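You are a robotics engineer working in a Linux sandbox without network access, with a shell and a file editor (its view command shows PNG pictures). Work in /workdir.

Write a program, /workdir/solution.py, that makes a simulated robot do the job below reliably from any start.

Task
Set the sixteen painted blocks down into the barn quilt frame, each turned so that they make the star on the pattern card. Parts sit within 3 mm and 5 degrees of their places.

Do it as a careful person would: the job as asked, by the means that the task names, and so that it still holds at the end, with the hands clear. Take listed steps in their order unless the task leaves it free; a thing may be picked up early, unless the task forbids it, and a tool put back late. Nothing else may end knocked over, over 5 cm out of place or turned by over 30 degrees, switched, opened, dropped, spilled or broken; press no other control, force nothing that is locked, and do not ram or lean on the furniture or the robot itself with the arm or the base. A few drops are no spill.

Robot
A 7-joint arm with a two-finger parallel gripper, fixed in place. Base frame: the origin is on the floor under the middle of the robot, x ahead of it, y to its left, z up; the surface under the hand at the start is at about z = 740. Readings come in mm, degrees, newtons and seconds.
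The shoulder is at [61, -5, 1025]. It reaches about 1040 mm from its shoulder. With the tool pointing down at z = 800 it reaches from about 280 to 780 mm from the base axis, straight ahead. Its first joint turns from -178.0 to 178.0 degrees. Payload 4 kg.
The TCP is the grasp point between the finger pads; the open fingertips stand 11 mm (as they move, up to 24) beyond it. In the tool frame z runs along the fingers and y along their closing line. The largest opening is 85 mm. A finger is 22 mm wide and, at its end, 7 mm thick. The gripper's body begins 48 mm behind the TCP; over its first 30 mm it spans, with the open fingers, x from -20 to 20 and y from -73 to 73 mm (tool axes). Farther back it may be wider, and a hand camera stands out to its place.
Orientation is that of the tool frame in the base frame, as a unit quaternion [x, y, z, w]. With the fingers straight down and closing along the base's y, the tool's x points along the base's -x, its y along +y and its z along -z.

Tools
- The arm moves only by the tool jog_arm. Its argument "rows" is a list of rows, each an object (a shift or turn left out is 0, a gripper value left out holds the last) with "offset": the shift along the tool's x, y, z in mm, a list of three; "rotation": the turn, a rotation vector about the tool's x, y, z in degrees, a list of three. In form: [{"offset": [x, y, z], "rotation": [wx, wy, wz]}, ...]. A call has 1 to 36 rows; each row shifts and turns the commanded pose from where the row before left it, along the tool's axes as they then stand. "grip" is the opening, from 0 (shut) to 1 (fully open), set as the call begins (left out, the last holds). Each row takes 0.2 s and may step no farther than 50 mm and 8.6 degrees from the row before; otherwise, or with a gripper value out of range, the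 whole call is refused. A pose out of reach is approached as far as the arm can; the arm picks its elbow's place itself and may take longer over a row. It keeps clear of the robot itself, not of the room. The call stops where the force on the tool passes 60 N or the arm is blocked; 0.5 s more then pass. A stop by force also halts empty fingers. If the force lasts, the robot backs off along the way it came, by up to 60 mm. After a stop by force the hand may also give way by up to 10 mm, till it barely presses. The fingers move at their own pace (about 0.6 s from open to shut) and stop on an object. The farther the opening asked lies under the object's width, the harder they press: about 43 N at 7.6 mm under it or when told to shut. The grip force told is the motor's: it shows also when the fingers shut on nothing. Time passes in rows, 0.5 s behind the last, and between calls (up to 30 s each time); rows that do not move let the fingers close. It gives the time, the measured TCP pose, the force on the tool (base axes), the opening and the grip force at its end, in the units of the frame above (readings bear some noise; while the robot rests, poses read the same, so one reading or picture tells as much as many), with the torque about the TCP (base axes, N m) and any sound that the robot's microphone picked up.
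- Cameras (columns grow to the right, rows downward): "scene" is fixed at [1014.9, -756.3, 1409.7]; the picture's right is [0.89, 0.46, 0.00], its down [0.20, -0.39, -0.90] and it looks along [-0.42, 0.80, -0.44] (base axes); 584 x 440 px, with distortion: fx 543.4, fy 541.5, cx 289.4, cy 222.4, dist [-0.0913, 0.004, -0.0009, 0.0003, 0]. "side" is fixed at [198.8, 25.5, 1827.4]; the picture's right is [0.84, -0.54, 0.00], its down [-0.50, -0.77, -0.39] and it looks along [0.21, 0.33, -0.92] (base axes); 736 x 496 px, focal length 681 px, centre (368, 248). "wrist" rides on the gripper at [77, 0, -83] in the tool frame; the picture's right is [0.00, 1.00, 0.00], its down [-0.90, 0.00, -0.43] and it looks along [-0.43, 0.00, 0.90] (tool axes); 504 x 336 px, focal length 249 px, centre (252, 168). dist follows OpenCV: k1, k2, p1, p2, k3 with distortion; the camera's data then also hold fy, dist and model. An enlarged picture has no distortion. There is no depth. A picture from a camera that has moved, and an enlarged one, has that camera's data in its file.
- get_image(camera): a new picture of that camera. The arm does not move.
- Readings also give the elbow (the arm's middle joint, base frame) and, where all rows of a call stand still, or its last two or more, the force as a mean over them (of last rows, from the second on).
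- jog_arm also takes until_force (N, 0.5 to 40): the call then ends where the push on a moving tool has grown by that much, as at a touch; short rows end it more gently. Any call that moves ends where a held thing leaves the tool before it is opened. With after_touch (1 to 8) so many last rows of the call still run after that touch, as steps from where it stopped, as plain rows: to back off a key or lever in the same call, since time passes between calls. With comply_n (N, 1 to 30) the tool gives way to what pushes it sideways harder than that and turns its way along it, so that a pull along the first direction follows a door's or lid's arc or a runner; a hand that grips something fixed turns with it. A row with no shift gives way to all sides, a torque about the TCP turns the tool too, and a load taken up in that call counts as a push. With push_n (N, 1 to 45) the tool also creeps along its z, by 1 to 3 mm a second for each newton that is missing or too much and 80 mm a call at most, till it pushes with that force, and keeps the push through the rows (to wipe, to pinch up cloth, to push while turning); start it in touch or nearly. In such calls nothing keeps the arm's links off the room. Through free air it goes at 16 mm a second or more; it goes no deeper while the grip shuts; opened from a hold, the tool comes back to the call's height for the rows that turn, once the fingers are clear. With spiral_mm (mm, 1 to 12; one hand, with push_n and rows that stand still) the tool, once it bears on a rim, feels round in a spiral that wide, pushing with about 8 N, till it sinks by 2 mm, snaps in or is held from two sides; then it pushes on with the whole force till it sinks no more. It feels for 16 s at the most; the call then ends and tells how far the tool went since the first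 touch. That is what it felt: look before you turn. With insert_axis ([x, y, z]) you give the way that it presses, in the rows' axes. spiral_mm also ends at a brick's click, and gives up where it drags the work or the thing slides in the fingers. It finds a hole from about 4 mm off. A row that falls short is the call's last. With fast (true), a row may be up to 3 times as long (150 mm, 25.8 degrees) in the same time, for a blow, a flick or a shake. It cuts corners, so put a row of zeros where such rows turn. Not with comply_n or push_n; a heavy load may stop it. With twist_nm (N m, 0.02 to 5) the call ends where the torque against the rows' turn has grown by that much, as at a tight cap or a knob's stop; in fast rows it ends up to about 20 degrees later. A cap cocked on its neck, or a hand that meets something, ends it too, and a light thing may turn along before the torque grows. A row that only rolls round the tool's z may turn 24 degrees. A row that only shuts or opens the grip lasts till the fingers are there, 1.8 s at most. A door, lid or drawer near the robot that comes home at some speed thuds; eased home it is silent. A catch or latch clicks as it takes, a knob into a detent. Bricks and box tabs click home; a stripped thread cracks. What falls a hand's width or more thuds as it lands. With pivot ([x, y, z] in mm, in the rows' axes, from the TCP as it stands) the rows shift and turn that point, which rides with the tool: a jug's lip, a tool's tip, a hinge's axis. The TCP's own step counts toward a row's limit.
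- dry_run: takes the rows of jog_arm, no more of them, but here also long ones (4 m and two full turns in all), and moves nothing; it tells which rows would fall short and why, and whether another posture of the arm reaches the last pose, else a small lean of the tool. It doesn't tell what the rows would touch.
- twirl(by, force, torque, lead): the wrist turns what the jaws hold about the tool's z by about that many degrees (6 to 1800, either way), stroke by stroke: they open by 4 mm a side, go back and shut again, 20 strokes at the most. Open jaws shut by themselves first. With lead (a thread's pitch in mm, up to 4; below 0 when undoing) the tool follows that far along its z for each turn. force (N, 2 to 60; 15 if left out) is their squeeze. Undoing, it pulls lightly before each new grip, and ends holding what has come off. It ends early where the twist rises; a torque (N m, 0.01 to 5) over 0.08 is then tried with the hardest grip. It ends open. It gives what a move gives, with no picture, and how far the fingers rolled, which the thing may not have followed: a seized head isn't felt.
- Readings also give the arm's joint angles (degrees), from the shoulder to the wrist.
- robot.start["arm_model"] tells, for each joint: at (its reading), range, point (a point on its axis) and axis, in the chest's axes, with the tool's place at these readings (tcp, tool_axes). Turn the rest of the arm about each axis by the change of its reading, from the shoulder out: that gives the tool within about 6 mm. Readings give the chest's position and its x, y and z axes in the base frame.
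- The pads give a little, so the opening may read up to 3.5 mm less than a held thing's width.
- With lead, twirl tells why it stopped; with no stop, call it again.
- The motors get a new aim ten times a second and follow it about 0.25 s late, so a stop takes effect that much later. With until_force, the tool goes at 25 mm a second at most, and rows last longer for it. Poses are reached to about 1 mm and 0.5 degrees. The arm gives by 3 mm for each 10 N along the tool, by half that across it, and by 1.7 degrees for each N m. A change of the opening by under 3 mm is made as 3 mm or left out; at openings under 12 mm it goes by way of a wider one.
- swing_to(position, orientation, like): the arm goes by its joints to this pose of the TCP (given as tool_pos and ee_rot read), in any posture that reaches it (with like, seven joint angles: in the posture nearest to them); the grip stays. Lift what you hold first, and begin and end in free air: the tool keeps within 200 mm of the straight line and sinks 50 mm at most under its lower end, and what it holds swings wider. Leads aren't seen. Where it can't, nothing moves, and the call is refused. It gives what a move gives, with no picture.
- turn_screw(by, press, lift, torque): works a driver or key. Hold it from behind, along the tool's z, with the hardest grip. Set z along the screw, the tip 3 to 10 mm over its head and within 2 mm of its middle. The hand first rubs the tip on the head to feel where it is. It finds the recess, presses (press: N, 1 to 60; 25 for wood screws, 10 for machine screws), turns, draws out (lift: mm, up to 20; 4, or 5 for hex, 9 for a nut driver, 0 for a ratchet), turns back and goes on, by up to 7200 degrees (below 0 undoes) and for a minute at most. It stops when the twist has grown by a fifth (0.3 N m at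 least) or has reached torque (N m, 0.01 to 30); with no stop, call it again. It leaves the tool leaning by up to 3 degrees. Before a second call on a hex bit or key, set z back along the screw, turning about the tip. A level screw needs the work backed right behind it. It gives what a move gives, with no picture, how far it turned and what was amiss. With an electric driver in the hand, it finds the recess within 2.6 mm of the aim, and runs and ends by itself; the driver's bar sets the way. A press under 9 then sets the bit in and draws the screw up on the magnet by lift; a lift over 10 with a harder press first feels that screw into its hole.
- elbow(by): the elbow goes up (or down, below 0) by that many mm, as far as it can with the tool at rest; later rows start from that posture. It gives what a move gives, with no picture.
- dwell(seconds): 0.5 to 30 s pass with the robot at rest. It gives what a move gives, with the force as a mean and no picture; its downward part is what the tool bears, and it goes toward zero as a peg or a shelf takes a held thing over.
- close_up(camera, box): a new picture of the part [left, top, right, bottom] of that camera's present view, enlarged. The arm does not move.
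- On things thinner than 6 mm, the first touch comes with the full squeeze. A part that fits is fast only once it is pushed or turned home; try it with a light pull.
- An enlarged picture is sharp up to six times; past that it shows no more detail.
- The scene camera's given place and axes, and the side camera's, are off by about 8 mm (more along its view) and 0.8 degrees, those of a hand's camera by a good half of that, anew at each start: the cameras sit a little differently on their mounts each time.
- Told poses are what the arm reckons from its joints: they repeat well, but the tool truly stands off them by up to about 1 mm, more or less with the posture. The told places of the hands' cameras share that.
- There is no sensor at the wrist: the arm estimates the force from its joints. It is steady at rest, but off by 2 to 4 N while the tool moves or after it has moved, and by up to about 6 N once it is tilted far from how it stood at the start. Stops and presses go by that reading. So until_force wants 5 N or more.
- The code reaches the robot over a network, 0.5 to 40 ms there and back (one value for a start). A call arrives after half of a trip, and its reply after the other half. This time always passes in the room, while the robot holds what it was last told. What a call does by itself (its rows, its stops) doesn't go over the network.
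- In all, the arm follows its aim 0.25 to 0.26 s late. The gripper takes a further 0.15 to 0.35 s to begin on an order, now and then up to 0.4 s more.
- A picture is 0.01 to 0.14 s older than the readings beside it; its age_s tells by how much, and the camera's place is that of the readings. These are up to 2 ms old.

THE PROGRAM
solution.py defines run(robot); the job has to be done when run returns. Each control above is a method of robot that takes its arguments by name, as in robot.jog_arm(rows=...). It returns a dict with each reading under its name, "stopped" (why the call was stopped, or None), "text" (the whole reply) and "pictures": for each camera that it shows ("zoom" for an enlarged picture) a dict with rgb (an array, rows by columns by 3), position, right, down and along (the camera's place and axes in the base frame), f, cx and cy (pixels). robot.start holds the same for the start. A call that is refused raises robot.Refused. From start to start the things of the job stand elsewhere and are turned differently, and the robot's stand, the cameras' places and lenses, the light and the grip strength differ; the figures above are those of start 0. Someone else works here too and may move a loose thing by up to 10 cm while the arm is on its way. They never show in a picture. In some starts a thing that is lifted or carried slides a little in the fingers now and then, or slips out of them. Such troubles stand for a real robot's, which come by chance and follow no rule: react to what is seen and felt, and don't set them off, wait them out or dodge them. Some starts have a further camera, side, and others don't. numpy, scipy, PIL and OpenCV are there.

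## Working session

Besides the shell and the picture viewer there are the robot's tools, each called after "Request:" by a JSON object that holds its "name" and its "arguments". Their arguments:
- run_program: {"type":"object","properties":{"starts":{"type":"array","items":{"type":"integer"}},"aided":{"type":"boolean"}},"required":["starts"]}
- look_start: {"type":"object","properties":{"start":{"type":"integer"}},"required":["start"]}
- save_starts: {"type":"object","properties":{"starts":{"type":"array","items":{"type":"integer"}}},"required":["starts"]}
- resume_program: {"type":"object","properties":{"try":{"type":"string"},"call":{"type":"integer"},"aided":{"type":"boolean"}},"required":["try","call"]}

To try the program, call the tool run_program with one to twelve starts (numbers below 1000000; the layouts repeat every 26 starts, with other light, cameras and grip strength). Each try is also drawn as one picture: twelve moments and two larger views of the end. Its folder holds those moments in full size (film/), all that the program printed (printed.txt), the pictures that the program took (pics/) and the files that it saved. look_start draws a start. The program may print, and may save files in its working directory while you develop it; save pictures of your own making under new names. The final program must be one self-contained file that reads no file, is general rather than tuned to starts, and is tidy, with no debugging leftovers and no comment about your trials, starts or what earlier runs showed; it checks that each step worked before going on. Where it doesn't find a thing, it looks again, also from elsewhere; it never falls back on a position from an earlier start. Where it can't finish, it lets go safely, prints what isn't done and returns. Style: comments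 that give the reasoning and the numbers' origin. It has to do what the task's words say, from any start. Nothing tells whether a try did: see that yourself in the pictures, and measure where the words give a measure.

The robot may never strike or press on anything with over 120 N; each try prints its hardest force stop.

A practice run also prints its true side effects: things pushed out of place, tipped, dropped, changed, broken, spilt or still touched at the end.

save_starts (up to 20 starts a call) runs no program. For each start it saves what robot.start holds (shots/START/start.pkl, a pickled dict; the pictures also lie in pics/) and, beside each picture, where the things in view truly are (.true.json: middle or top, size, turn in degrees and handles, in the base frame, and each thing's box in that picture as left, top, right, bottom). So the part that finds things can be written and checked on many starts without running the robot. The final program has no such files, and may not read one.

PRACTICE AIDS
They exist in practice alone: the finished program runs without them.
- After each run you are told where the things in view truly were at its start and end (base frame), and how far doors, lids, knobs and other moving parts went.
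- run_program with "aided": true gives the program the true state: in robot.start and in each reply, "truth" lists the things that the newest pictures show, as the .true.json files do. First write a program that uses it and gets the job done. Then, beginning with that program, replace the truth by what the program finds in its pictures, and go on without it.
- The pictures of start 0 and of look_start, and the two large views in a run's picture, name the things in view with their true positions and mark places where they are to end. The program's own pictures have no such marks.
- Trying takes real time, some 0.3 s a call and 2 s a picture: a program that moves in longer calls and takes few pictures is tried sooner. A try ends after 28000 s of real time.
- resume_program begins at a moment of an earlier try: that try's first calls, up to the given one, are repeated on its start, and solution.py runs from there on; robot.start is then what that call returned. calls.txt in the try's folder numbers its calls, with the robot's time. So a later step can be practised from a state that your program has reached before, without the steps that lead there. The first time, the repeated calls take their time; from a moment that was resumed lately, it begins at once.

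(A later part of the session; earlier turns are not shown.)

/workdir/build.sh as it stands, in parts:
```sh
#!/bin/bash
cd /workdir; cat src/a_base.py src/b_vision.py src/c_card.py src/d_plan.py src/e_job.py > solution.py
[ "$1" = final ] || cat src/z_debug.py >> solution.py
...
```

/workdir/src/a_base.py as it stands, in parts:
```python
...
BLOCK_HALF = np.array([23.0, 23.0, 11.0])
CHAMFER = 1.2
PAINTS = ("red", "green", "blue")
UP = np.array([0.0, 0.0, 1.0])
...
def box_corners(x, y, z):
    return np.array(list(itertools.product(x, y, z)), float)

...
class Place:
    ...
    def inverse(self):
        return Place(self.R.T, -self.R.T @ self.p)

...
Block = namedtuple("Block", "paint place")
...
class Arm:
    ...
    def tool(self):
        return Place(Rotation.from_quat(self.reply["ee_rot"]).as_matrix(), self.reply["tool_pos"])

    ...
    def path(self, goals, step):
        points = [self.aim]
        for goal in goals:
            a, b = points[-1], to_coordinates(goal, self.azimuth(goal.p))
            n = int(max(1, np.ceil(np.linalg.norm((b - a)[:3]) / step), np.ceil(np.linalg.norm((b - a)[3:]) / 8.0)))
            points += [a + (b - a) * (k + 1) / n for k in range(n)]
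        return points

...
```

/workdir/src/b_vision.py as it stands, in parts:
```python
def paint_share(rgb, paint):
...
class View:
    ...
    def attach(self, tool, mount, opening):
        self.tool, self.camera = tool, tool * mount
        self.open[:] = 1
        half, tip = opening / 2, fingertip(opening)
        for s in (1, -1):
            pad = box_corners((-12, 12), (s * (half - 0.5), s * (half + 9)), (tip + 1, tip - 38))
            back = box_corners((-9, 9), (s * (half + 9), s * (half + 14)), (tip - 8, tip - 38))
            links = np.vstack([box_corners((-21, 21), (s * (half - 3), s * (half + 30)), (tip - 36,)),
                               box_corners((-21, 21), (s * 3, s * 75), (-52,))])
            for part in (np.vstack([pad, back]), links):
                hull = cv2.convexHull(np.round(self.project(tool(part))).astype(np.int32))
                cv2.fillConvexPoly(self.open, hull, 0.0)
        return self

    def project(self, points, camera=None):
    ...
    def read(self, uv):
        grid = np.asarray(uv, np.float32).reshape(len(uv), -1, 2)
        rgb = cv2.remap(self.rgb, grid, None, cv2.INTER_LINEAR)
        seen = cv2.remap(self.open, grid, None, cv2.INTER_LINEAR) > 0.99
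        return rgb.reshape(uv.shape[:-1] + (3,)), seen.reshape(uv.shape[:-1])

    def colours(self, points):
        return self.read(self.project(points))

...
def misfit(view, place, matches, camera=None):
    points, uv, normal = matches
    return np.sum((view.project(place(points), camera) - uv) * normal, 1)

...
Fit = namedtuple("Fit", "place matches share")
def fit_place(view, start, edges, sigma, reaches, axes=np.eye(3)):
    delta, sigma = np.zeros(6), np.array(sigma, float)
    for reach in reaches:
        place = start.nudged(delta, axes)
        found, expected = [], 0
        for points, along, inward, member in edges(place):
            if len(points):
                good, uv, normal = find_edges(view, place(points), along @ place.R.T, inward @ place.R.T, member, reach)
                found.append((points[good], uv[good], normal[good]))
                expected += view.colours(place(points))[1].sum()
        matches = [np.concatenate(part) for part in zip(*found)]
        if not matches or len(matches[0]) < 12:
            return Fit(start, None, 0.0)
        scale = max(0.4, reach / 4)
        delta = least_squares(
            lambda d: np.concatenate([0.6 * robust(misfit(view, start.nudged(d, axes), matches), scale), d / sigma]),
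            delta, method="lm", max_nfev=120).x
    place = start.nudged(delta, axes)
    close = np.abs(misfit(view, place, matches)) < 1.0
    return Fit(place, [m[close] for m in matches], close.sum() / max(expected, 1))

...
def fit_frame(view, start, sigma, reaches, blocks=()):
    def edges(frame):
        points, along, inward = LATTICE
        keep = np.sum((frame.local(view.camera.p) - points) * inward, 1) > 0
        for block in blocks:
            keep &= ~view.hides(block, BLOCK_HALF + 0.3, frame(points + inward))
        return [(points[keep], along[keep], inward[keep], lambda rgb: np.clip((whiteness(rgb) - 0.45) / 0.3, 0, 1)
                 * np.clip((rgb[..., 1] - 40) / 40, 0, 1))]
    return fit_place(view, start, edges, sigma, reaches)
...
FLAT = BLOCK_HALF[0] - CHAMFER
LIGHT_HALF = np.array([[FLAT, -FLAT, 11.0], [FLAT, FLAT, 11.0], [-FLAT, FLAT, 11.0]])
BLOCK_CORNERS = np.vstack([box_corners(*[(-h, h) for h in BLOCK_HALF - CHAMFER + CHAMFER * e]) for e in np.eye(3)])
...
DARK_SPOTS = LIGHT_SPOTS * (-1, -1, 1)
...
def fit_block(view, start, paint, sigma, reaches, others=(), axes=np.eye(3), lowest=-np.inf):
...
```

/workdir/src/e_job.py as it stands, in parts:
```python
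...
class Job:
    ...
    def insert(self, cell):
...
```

```bash
cd /workdir && f=runs/008_start13/dev.txt; n=$(grep -n "t352" $f | head -1 | cut -d: -f1); sed -n "$((n-7)),$((n+12))p" $f | cut -c1-250; echo ...; n=$(grep -n "t385" $f | head -1 | cut -d: -f1); sed -n "$((n-7)),$((n+32))p" $f | cut -c1-330
```

```text
  note_blocks [[507.  256.  765.6], 60] -> [green:P([507.4 255.4 765.6] y175.7 t0.0)]  
> pick [red:P([382.4 567.6 751. ] y166.4 t0.0), G(c3.0 P([ 0.   5.  22.8] y-90.0 t18.0) o62 d1)]
  move [P([376.1 541.7 840.4] y76.4 t18.0)] -> True t346 err[ 0.4 -0.8  1.5] F[ 0.2 -0.9 -0.9] w61.9 j[ 36  49 -36  84  34  39  -6]   
  shot 48
  note_blocks [[382.4 567.6 751. ], 140] -> [red:P([382.3 566.4 752. ] y166.9 t6.0)]  
  move [P([381.9 563.8 775.2] y76.8 t12.0)] -> True t349 err[ 1.  -2.2  1.9] F[-0.3 -5.4  4.2] w61.9 j[ 40  59 -35  75  37  44  -6]   
  grip [34.0] -> None t350 err F[ 0.  -6.6  4.5] w46.0 j[ 40  59 -35  75  37  44  -6]   
  move [P([381.9 563.8 826.5] y76.8 t12.0)] -> False t352 err[ 0.5 -4.9 -7.1] F[ -0.5 -10.3  -5. ] w46.0 j[ 40  56 -37  72  34  50  -3]   
  pick  -> False  
  move [P([382.4 558.9 899.4] y76.8 t12.1)] -> True t352 err[ 0.3  0.7 -0.5] F[  0.  -11.6  -7.6] w60.0 j[ 40  50 -39  68  30  60  -1]   
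  shot 49
  note_blocks [[382.7 559.6 898.9], 140] -> [red:P([379.8 561.  751. ] y160.5 t0.0)]  
> pick [red:P([379.8 561.  751. ] y160.5 t0.0), G(c2.7 P([ 0.   3.3 23.2] y-90.0 t12.0) o62 d1)]
  move [P([373.9 544.1 842.7] y70.5 t12.0)] -> False t355 err[-2.3  6.1  6.9] F[ 0.8 -0.5 -0.4] w62.8 j[ 42  51 -34  74  32  52 -10]   
  pick  -> False  
> pick [red:P([379.8 561.  751. ] y160.5 t0.0), G(c2.7 P([ 0.   3.3 23.2] y-90.0 t12.0) o62 d1)]
  move [P([373.9 544.1 842.7] y70.5 t12.0)] -> True t356 err[ 0.7 -0.1  1.1] F[0.4 0.8 1.1] w62.8 j[ 41  51 -34  76  32  50 -11]   
  shot 50
  note_blocks [[379.8 561.  751. ], 140] -> [red:P([379.7 560.7 751.1] y160.6 t0.0)]  
  move [P([378.5 557.6 774.3] y70.6 t12.0)] -> True t360 err[ 0.4  0.4 -0.6] F[ 0.9 -0.3  0.1] w62.8 j[ 43  58 -32  75  36  44 -13]   
...
  note_blocks [[446.8 260.6 765.6], 60] -> [red:P([446.4 260.9 765.8] y85.9 t0.0)]  
> pick [red:P([550.5 516.5 751. ] y21.6 t0.0), G(c2.8 P([-0.  -1.7 22.9] y-90.0 t6.0) o62 d1)]
  move [P([553.8 508.1 843.6] y-68.4 t6.0)] -> True t379 err[ 0.2 -0.  -1.4] F[-0.1  0.4  0.3] w61.9 j[  44   66    1   31   -6   80 -111]   
  shot 53
  note_blocks [[550.5 516.5 751. ], 140] -> [red:P([550.7 516.2 751.1] y21.7 t0.0)]  
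  move [P([551.3 514.6 774. ] y-68.3 t6.0)] -> True t383 err[ 0.6 -0.1  0. ] F[-0.8  0.2  0.9] w61.9 j[  44   70    1   36   -7   72 -110]   
  grip [34.0] -> None t384 err F[-0.6  0.3  1.3] w46.0 j[  44   70    1   36   -7   72 -110]   
  move [P([551.3 514.6 823.9] y-68.3 t6.0)] -> False t385 err[ 0.8 -0.   1.2] F[-0.8 -1.   0.5] w34.0 j[  44   67    1   33   -7   78 -110] stopped in row 3: the held thing left the tool; the commanded pose is now the measured one  
  pick  -> False  
  move [P([552.1 514.6 905.1] y-68.1 t6.1)] -> True t386 err[ 0.1 -0.6  0.6] F[ 0.4 -0.2  0.2] w60.0 j[  44   66    2   22   -7   90 -112]   
  shot 54
  note_blocks [[552.2 514.  905.7], 140] -> [red:P([547.3 513.7 751. ] y22.4 t0.0)]  
> pick [red:P([547.3 513.7 751. ] y22.4 t0.0), G(c2.5 P([-0.  -1.7 22.9] y-90.0 t6.0) o62 d1)]
  move [P([550.7 505.3 843.6] y-67.6 t6.0)] -> True t388 err[-0.3 -0.  -0.4] F[ 0.5 -0.4  0.1] w62.8 j[  44   65    1   35   -7   78 -109]   
  shot 55
  note_blocks [[547.3 513.7 751. ], 140] -> [red:P([547.2 513.9 751. ] y22.3 t0.0)]  
  move [P([547.8 512.3 774. ] y-67.7 t6.0)] -> True t391 err[-0.   0.2 -0.4] F[-1.  -0.9  0.5] w62.8 j[  44   69    1   38   -7   71 -109]   
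  grip [34.0] -> None t392 err F[-1.4 -0.8  0.4] w46.0 j[  44   69    1   38   -7   71 -109]   
  move [P([547.8 512.3 823.9] y-67.7 t6.0)] -> True t393 err[-0.4 -0.3 -0.5] F[-0.1  0.2 -0.4] w46.0 j[  44   66    2   35   -7   76 -110]   
  pick  -> True  
> insert [[3, 2]]
  move [P([319.8 150.  823.9] y-4.2 t6.1)] -> True t396 err[-0.9  0.2  1. ] F[-0.2  0.9  0.2] w46.0 j[ 13  26 -18 126   7  34 -40]   
  shot 56
  see_held [] -> P([317.2 150.2 803.3] y85.8 t0.2) red:P([ 0.5  0.2 21.7] y-90.2 t5.8) 
  track_frame [[P([317.2 150.2 803.3] y85.8 t0.2)]] -> P([410.4 173.5 761.8] y-4.3 t0.1)  
  move [P([320.  150.3 798.3] y-4.5 t5.8)] -> True t398 err[-0.8  0.6  0.3] F[-1.6 -0.2 -0.1] w46.0 j[ 15  30 -16 127   9  29 -41]   
  move [P([320.  150.3 798.3] y-4.5 t5.8)] -> True t399 err[0.3 0.1 0.2] F[-0.6  0.  -0.8] w46.0 j[ 15  30 -16 127   9  29 -41]   
  move [P([320.  150.3 787.3] y-4.5 t5.8)] -> True t401 err[-0.2  0.2  4.2] F[-4.1  0.5 11.9] w46.0 j[ 16  31 -15 128  10  27 -42]   
  move [P([320.  150.3 822.7] y-4.5 t5.8)] -> True t402 err[ 0.   0.4 -0.6] F[ 0.2  0.4 -1.7] w46.0 j[ 14  26 -17 126   7  33 -40]   
  move [P([320.  150.3 822.6] y-4.5 t5.8)] -> True t403 err[-0.   0.4 -0.8] F[ 0.3  0.4 -1.7] w46.0 j[ 14  26 -17 126   7  33 -40]   
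  shot 57
  see_held [] -> P([319.1 150.7 797.5] y85.8 t1.6) red:P([ 1.5  0.2 24.3] y-90.2 t4.0) 
  track_frame [[P([319.1 150.7 797.5] y85.8 t1.6)]] -> None  
  insert  -> False  
> park []
  move [P([330.5 373.7 825.4] y54.1 t4.0)] -> True t405 err[ 0.5  0.3 -0.9] F[-0.3 -1.  -1.1] w46.0 j[ 36  42 -29  96  24  53 -20]   
  move [P([330.5 373.7 774.4] y54.1 t4.0)] -> False t408 err[0.8 0.4 6.4] F[ 0.4 -0.1  0.7] w46.0 j[ 37  46 -27  98  26  46 -22] stopped in row 11: the force on the tool changed by as much as was asked; the commanded pose now lies on the row's line, as far along as the tool got  
  grip [62.0] -> None t410 err F[-0.3  0.7  0.2] w61.9 j[ 37  46 -27  98  26  46 -22]   
  move [P([333.9 377.1 850.5] y53.8 t3.9)] -> True t411 err[-0.5 -0.   0.3] F[ 0.2 -0.6 -0.3] w61.9 j[ 35  40 -30  94  22  56 -19]   
  shot 58
```

```bash
cd /workdir && cat > tmp/lib.py <<'E'
import pickle,json,time,sys,glob
for _f in ('a_base','b_vision','c_card','d_plan','e_job'): exec(open(f'src/{_f}.py').read())
np.set_printoptions(precision=2,suppress=True,linewidth=200)
from rect import truth
def draw(view,k=2,mask=True): 
    im=np.clip(view.rgb,0,255).astype(np.uint8).copy()
    if mask: im[view.open<.5]=im[view.open<.5]//2+(40,0,40)
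    return cv2.resize(im,None,fx=k,fy=k,interpolation=cv2.INTER_CUBIC)
def dots(im,uv,col,k=2):
    for u in uv: cv2.circle(im,tuple(np.round(((u+.5)*k-.5)*8).astype(int)),8,col,-1,cv2.LINE_AA,3)
def poly(im,uv,col,k=2): cv2.polylines(im,[np.round(((uv+.5)*k-.5)*8).astype(np.int32)],True,col,1,cv2.LINE_AA,3)
def load(run):
    S=pickle.load(open(glob.glob(f'runs/{run}*/shots.pkl')[0],'rb')); M=Place(*S[-1]['mount']); g=S[-1]['gains']; V=[]
    for s in S:
        v=View(s['pic'],g).attach(Place(s['R'],s['p']),M,s['opening']); v.frame=s['frame'] and Place(*s['frame']); v.card=s['card'] and Place(*s['card'])
        v.held=s['held'] and Block(s['held'][0],Place(*s['held'][1:])); v.blocks=[Place(*b) for b in s['blocks']]; v.truth=s['truth']; V.append(v)
    return V
def sheet(ims,n=2,name='tmp/a.png'):
    ims=list(ims)+[np.zeros_like(ims[0])]*(-len(ims)%n)
    cv2.imwrite(name,np.vstack([np.hstack(ims[k:k+n]) for k in range(0,len(ims),n)])[...,::-1])
E
cat > tmp/t7.py <<'E'
import sys; sys.path.insert(0,'tmp')
exec(open('tmp/lib.py').read())
V=load('008'); C=V[-1].card
ims=[draw(V[k],1.5,False) for k in (1,2,48,49,56,57)]
for k,im in ((1,ims[0]),):
    poly(im,V[k].project(C(np.array([(-150,-150,0),(-150,300,0),(150,300,0),(150,-150,0)]))),(255,0,255),1.5)
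print(C.p,C.tilt,'table at',(740-C.p[2])/C.R[2,0])
sheet(ims,2)
E
python tmp/t7.py
```

```text
[740.27  88.31 877.44] 59.83224762246615 table at -158.97601151252823
```

View /workdir/tmp/a.png

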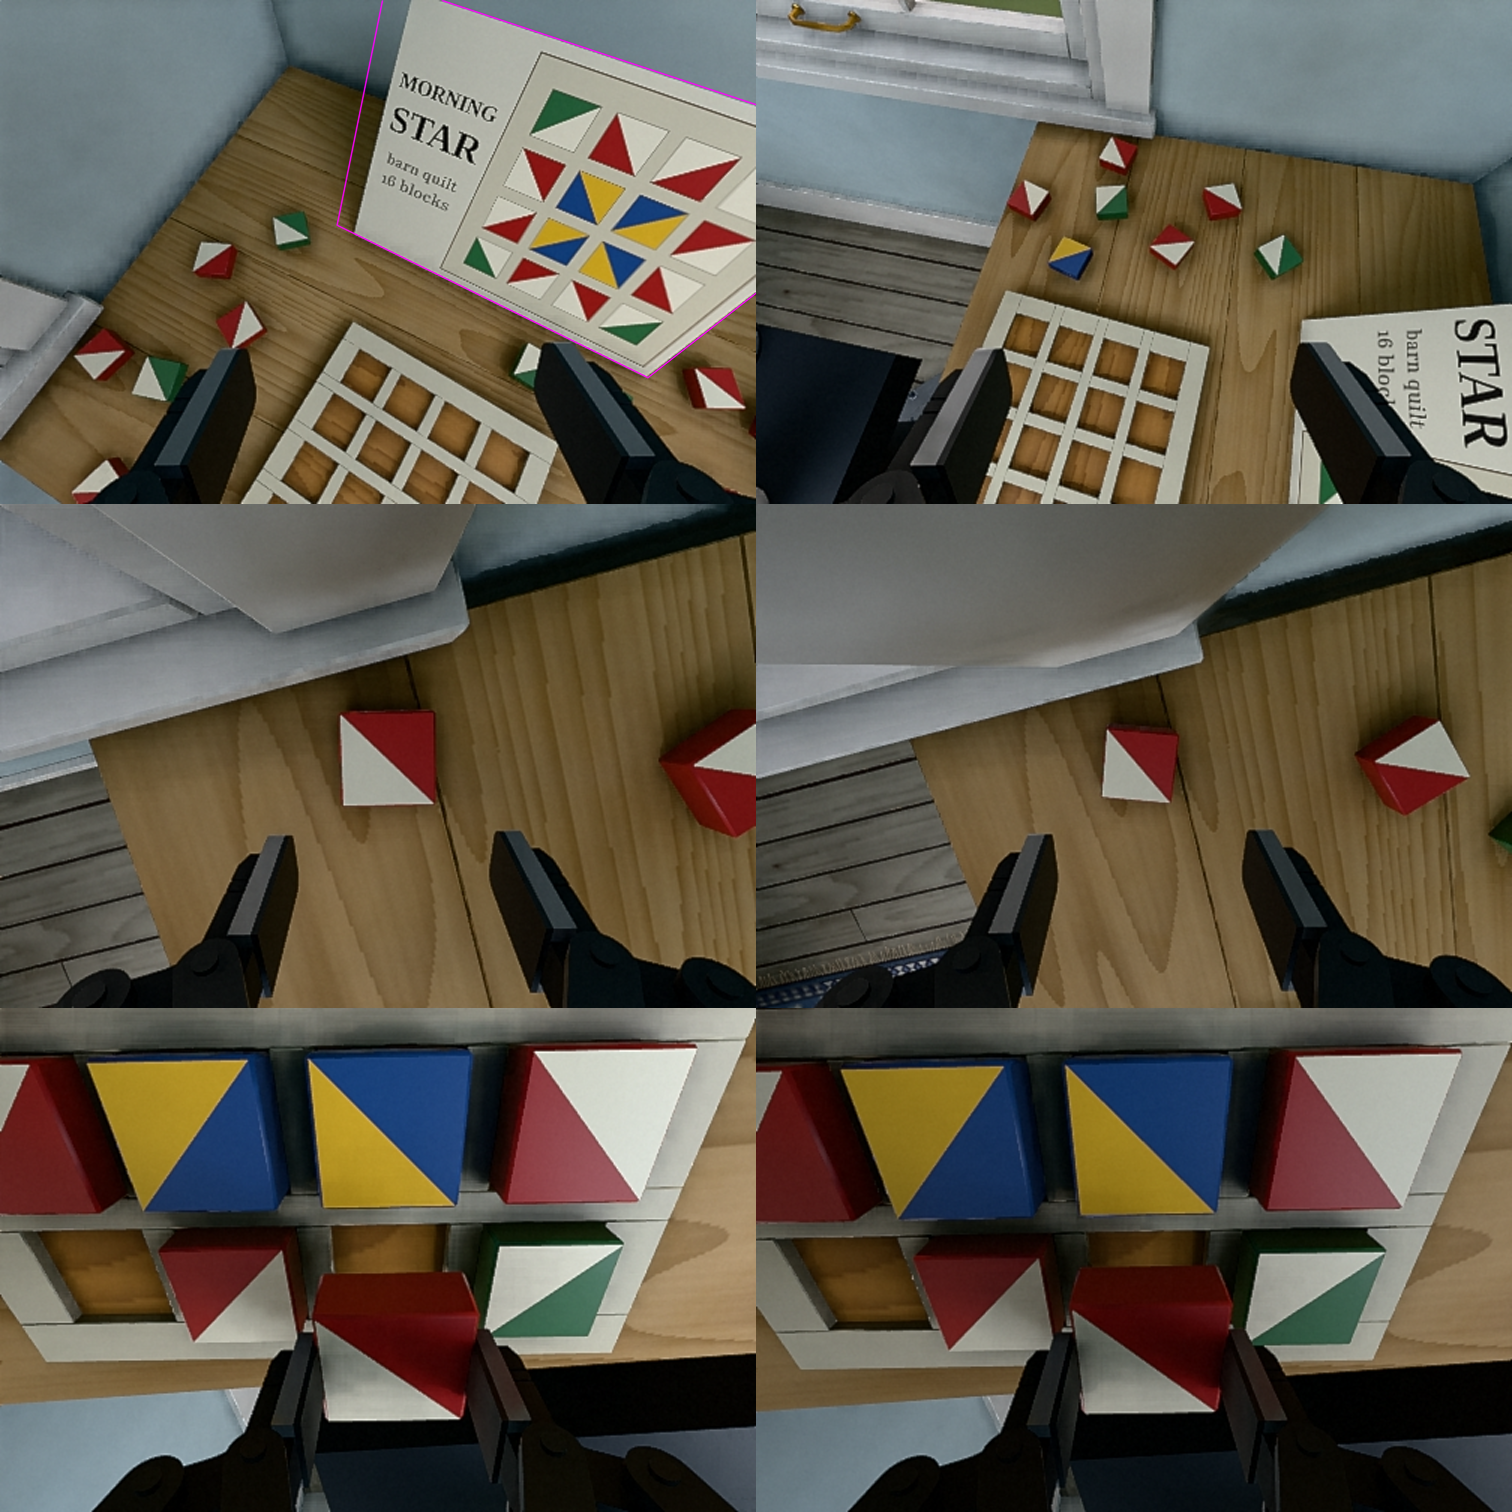

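```bash
cd /workdir && cat > tmp/t8.py <<'E'
import sys; sys.path.insert(0,'tmp')
exec(open('tmp/lib.py').read())
V=load('008'); R={}
for v in V[7:-1]:
    for b in v.blocks:
        d=np.linalg.norm(b.p-v.camera.p); uv=v.project(b.p)
        if d>210 or abs(uv[0]-252)>60 or not 60<uv[1]<200 or b.tilt>1: continue
        rgb=np.median(v.colours(b(DARK_SPOTS))[0],0); paint=PAINTS[int(np.argmax([paint_share(rgb,p) for p in PAINTS]))]
        others=[o for o in v.blocks if o is not b]
        f=fit_block(v,b,paint,(6,6,.01,.01,.01,8),(5,3,1.5),others)
        if f.share<.6: continue
        P,uv,n=f.matches; r=misfit(v,f.place,f.matches)*np.linalg.norm(f.place(P)-v.camera.p,axis=1)/249
        light=(P[:,2]==11)&(P[:,0]+P[:,1]>-.01)&(np.abs(P[:,:2]).max(1)<=FLAT+1e-6)
        diag=light&(np.abs(P[:,0]+P[:,1])<.01)
        top=(P[:,2]>9)&~light; bot=P[:,2]<-9
        for k,m in (('diag',diag),('leg',light&~diag),('top',top),('bot',bot)):
            if m.sum()>3: R.setdefault((paint,k),[]).append(-r[m].mean())
        g=fit_block(v,b,paint,(10,10,10,15,15,10),(5,3,1.5),others); R.setdefault((paint,'dz'),[]).append(g.place.p[2]-b.p[2]); R.setdefault((paint,'tilt'),[]).append(g.place.tilt);R.setdefault((paint,'share'),[]).append(f.share)
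for k in sorted(R): print(k,len(R[k]),'%.2f +- %.2f'%(np.mean(R[k]),np.std(R[k])))
ims=[]
for k in (8,20,29,56,57,62):
    v=V[k]
    if not v.held: continue
    f=fit_block(v,v.tool*v.held.place,v.held.paint,(3,1,2,1,5,1),(12,6,3,2),axes=v.tool.R); im=draw(v,5); dots(im,f.matches[1],(0,255,255),5); poly(im,v.project(f.place(LIGHT_HALF)),(255,0,255),5)
    ims.append(im[750:1450,900:1620]); print(k,(v.tool.inverse()*f.place).p,f.share)
sheet(ims,3)
E
python tmp/t8.py
```

```text
('blue', 'bot') 2 0.07 +- 0.01
('blue', 'diag') 8 0.06 +- 0.07
('blue', 'dz') 8 1.37 +- 0.54
('blue', 'leg') 8 0.25 +- 0.05
('blue', 'share') 8 0.78 +- 0.06
('blue', 'tilt') 8 2.37 +- 1.56
('blue', 'top') 8 0.10 +- 0.07
('green', 'diag') 2 0.12 +- 0.03
('green', 'dz') 2 2.04 +- 1.09
('green', 'leg') 2 0.27 +- 0.04
('green', 'share') 2 0.68 +- 0.03
('green', 'tilt') 2 2.75 +- 1.12
('green', 'top') 2 0.05 +- 0.12
('red', 'diag') 4 0.13 +- 0.04
('red', 'dz') 4 0.85 +- 0.80
('red', 'leg') 4 0.21 +- 0.04
('red', 'share') 4 0.85 +- 0.04
('red', 'tilt') 4 2.26 +- 1.55
('red', 'top') 4 -0.02 +- 0.09
8 [ 1.64  0.14 20.56] 0.7777777777777778
20 [ 0.42 -0.02 21.15] 0.654320987654321
56 [ 0.54  0.2  21.68] 0.7682926829268293
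57 [ 1.47  0.21 24.32] 0.7560975609756098
```

View /workdir/tmp/a.png

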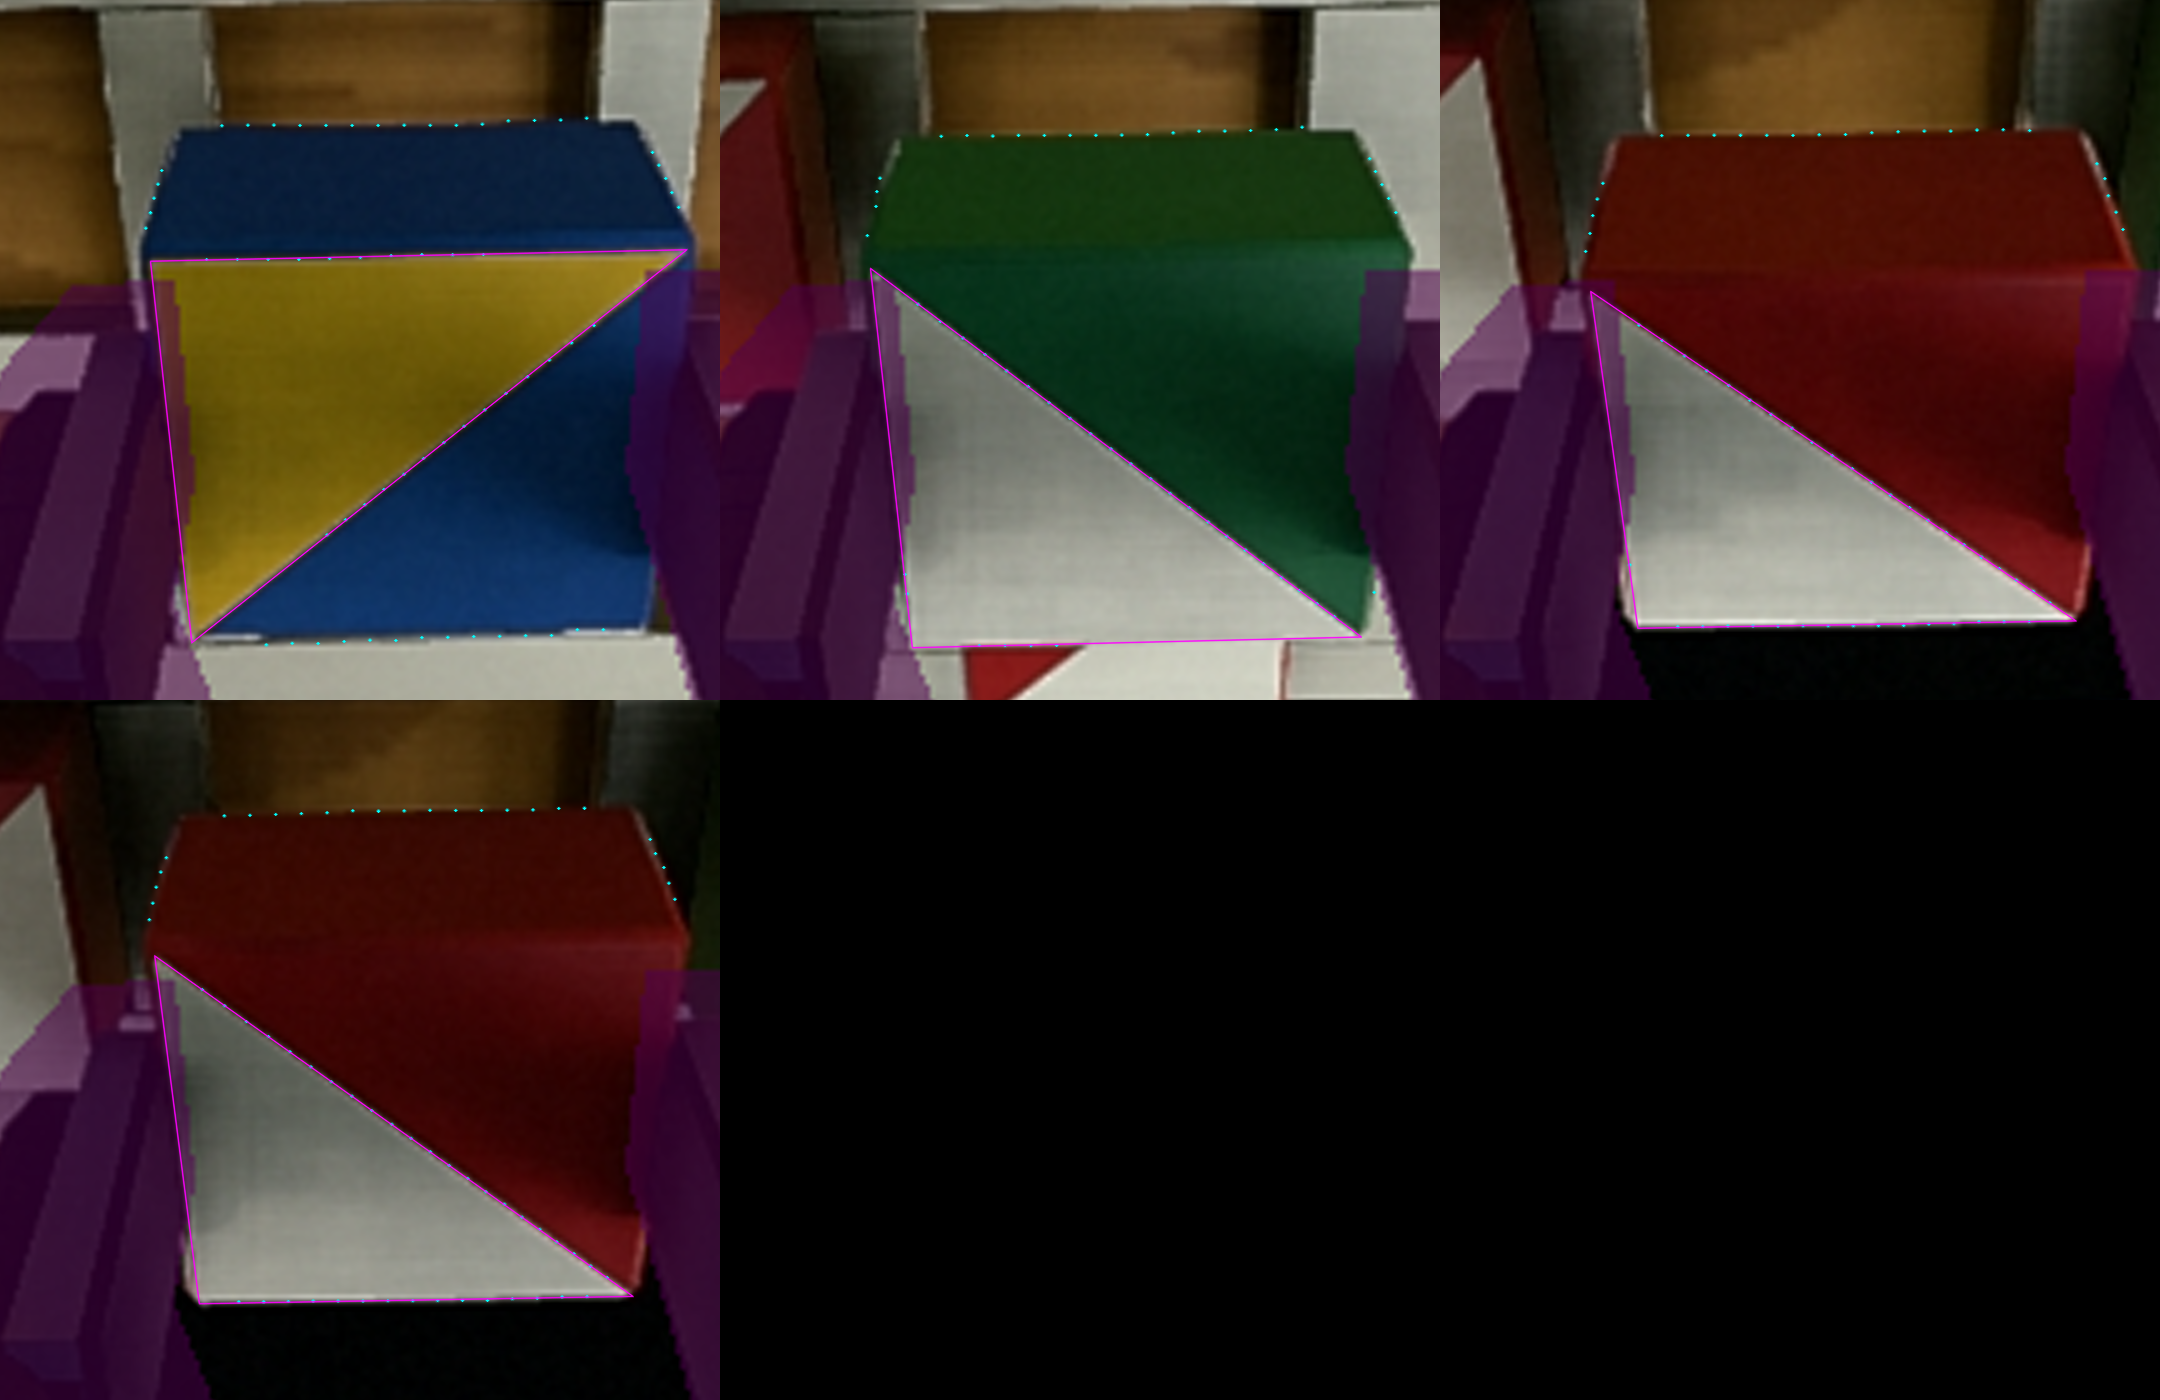

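```bash
cd /workdir && python - <<'E'
s=open('src/a_base.py').read()
s=s.replace("CHAMFER = 1.2","CHAMFER = 1.0")
open('src/a_base.py','w').write(s)
s=open('src/b_vision.py').read()
a=s.index("            pad = box_corners"); b=s.index("                hull = cv2.convexHull(np.round(self.project(tool(part)))")
s=s[:a]+'''            pad = box_corners((-11.5, 11.5), (s * half, s * (half + 8)), (tip + 0.5, tip - 38))
            back = box_corners((-8, 8), (s * (half + 8), s * (half + 13.5)), (tip - 6, tip - 44))
            inner = np.vstack([box_corners((-20, 20), (s * half, s * (half + 13.5)), (tip - 38, tip - 46)),
                               box_corners((-20, 20), (s * 5, s * 20), (-68,))])
            outer = np.vstack([box_corners((-14, 14), (s * (half + 8), s * (half + 31)), (tip - 46,)),
                               box_corners((-14, 14), (s * 30, s * 75), (-62,))])
            for part in (pad, back, inner, outer):
'''+s[b:]
s=s.replace("np.clip((rgb[..., 1] - 40) / 40, 0, 1)","np.clip((rgb[..., 1] - 18) / 22, 0, 1)")
s=s.replace("LIGHT_HALF = np.array([[FLAT, -FLAT, 11.0], [FLAT, FLAT, 11.0], [-FLAT, FLAT, 11.0]])","LIGHT_HALF = np.array([(1, -1, 0), (1, 1, 0), (-1, 1, 0)]) * FLAT + BLOCK_HALF[2] * UP")
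s=s.replace('''    close = np.abs(misfit(view, place, matches)) < 1.0
    return Fit(place, [m[close] for m in matches], close.sum() / max(expected, 1))''','''    error = np.abs(misfit(view, place, matches))
    return Fit(place, [m[error < 1] for m in matches], np.sum(np.exp(-(error / 0.9) ** 2)) / max(expected, 1))''')
open('src/b_vision.py','w').write(s)
E
cat > tmp/t9.py <<'E'
import sys; sys.path.insert(0,'tmp')
exec(open('tmp/lib.py').read())
V=load(sys.argv[1]); ims=[]; o=[]
for k,v in enumerate(V):
    if not v.held: continue
    g=fit_block(v,v.tool*v.held.place,v.held.paint,(4,1,5,1,6,1),(12,6,3,2),axes=v.tool.R)
    f=fit_frame(v,v.frame,(3,3,1,.2,.2,1),(6,3,2),v.blocks+[g.place]); h=v.tool.inverse()*g.place
    o.append('%d dz%.1f dx%.1f s%.2f F%.2f n%d'%(k,h.p[2]-v.held.place.p[2],h.p[0]-v.held.place.p[0],g.share,f.share,len(f.matches[0])))
    if k in map(int,sys.argv[2:]):
        im=draw(v,2); dots(im,f.matches[1],(0,255,255)); dots(im,g.matches[1],(255,255,0)); ims.append(im)
print(' | '.join(o))
if ims: sheet(ims,2)
E
python tmp/t9.py 008 57 64; sed -i '/^ims=\[\]/,$d' tmp/t8.py; python tmp/t8.py | paste - - -
```

```text
8 dz-1.0 dx0.2 s0.70 F0.94 n137 | 11 dz-0.8 dx0.3 s0.89 F0.96 n145 | 14 dz-1.9 dx0.1 s0.74 F0.93 n108 | 17 dz-0.4 dx-0.6 s0.52 F0.87 n102 | 20 dz-0.7 dx-0.0 s0.63 F0.84 n79 | 23 dz-0.9 dx0.6 s0.78 F0.86 n91 | 26 dz5.1 dx0.1 s0.88 F0.81 n125 | 31 dz-0.8 dx0.1 s0.70 F0.83 n108 | 34 dz-0.5 dx-0.1 s0.85 F0.77 n89 | 37 dz-0.7 dx0.3 s0.83 F0.75 n70 | 40 dz-0.6 dx0.0 s0.90 F0.85 n87 | 43 dz-1.0 dx0.2 s0.64 F0.71 n92 | 46 dz-0.6 dx0.2 s0.68 F0.75 n59 | 51 dz-0.8 dx0.4 s0.66 F0.67 n72 | 56 dz-0.9 dx-0.4 s0.72 F0.65 n91 | 57 dz3.1 dx0.6 s0.73 F0.63 n86 | 60 dz3.7 dx0.0 s0.76 F0.66 n93 | 63 dz-0.7 dx0.3 s0.61 F0.78 n69
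('blue', 'bot') 2 0.09 +- 0.02	('blue', 'diag') 8 0.03 +- 0.05	('blue', 'dz') 8 0.60 +- 0.41
('blue', 'leg') 8 0.08 +- 0.05	('blue', 'share') 8 0.74 +- 0.05	('blue', 'tilt') 8 1.90 +- 1.85
('blue', 'top') 8 0.06 +- 0.07	('green', 'diag') 2 0.07 +- 0.04	('green', 'dz') 2 1.27 +- 1.07
('green', 'leg') 2 0.09 +- 0.02	('green', 'share') 2 0.64 +- 0.03	('green', 'tilt') 2 2.92 +- 1.88
('green', 'top') 2 0.01 +- 0.07	('red', 'diag') 4 0.07 +- 0.03	('red', 'dz') 4 0.27 +- 0.65
('red', 'leg') 4 0.05 +- 0.02	('red', 'share') 4 0.79 +- 0.04	('red', 'tilt') 4 2.14 +- 1.69
('red', 'top') 4 -0.08 +- 0.07		
```

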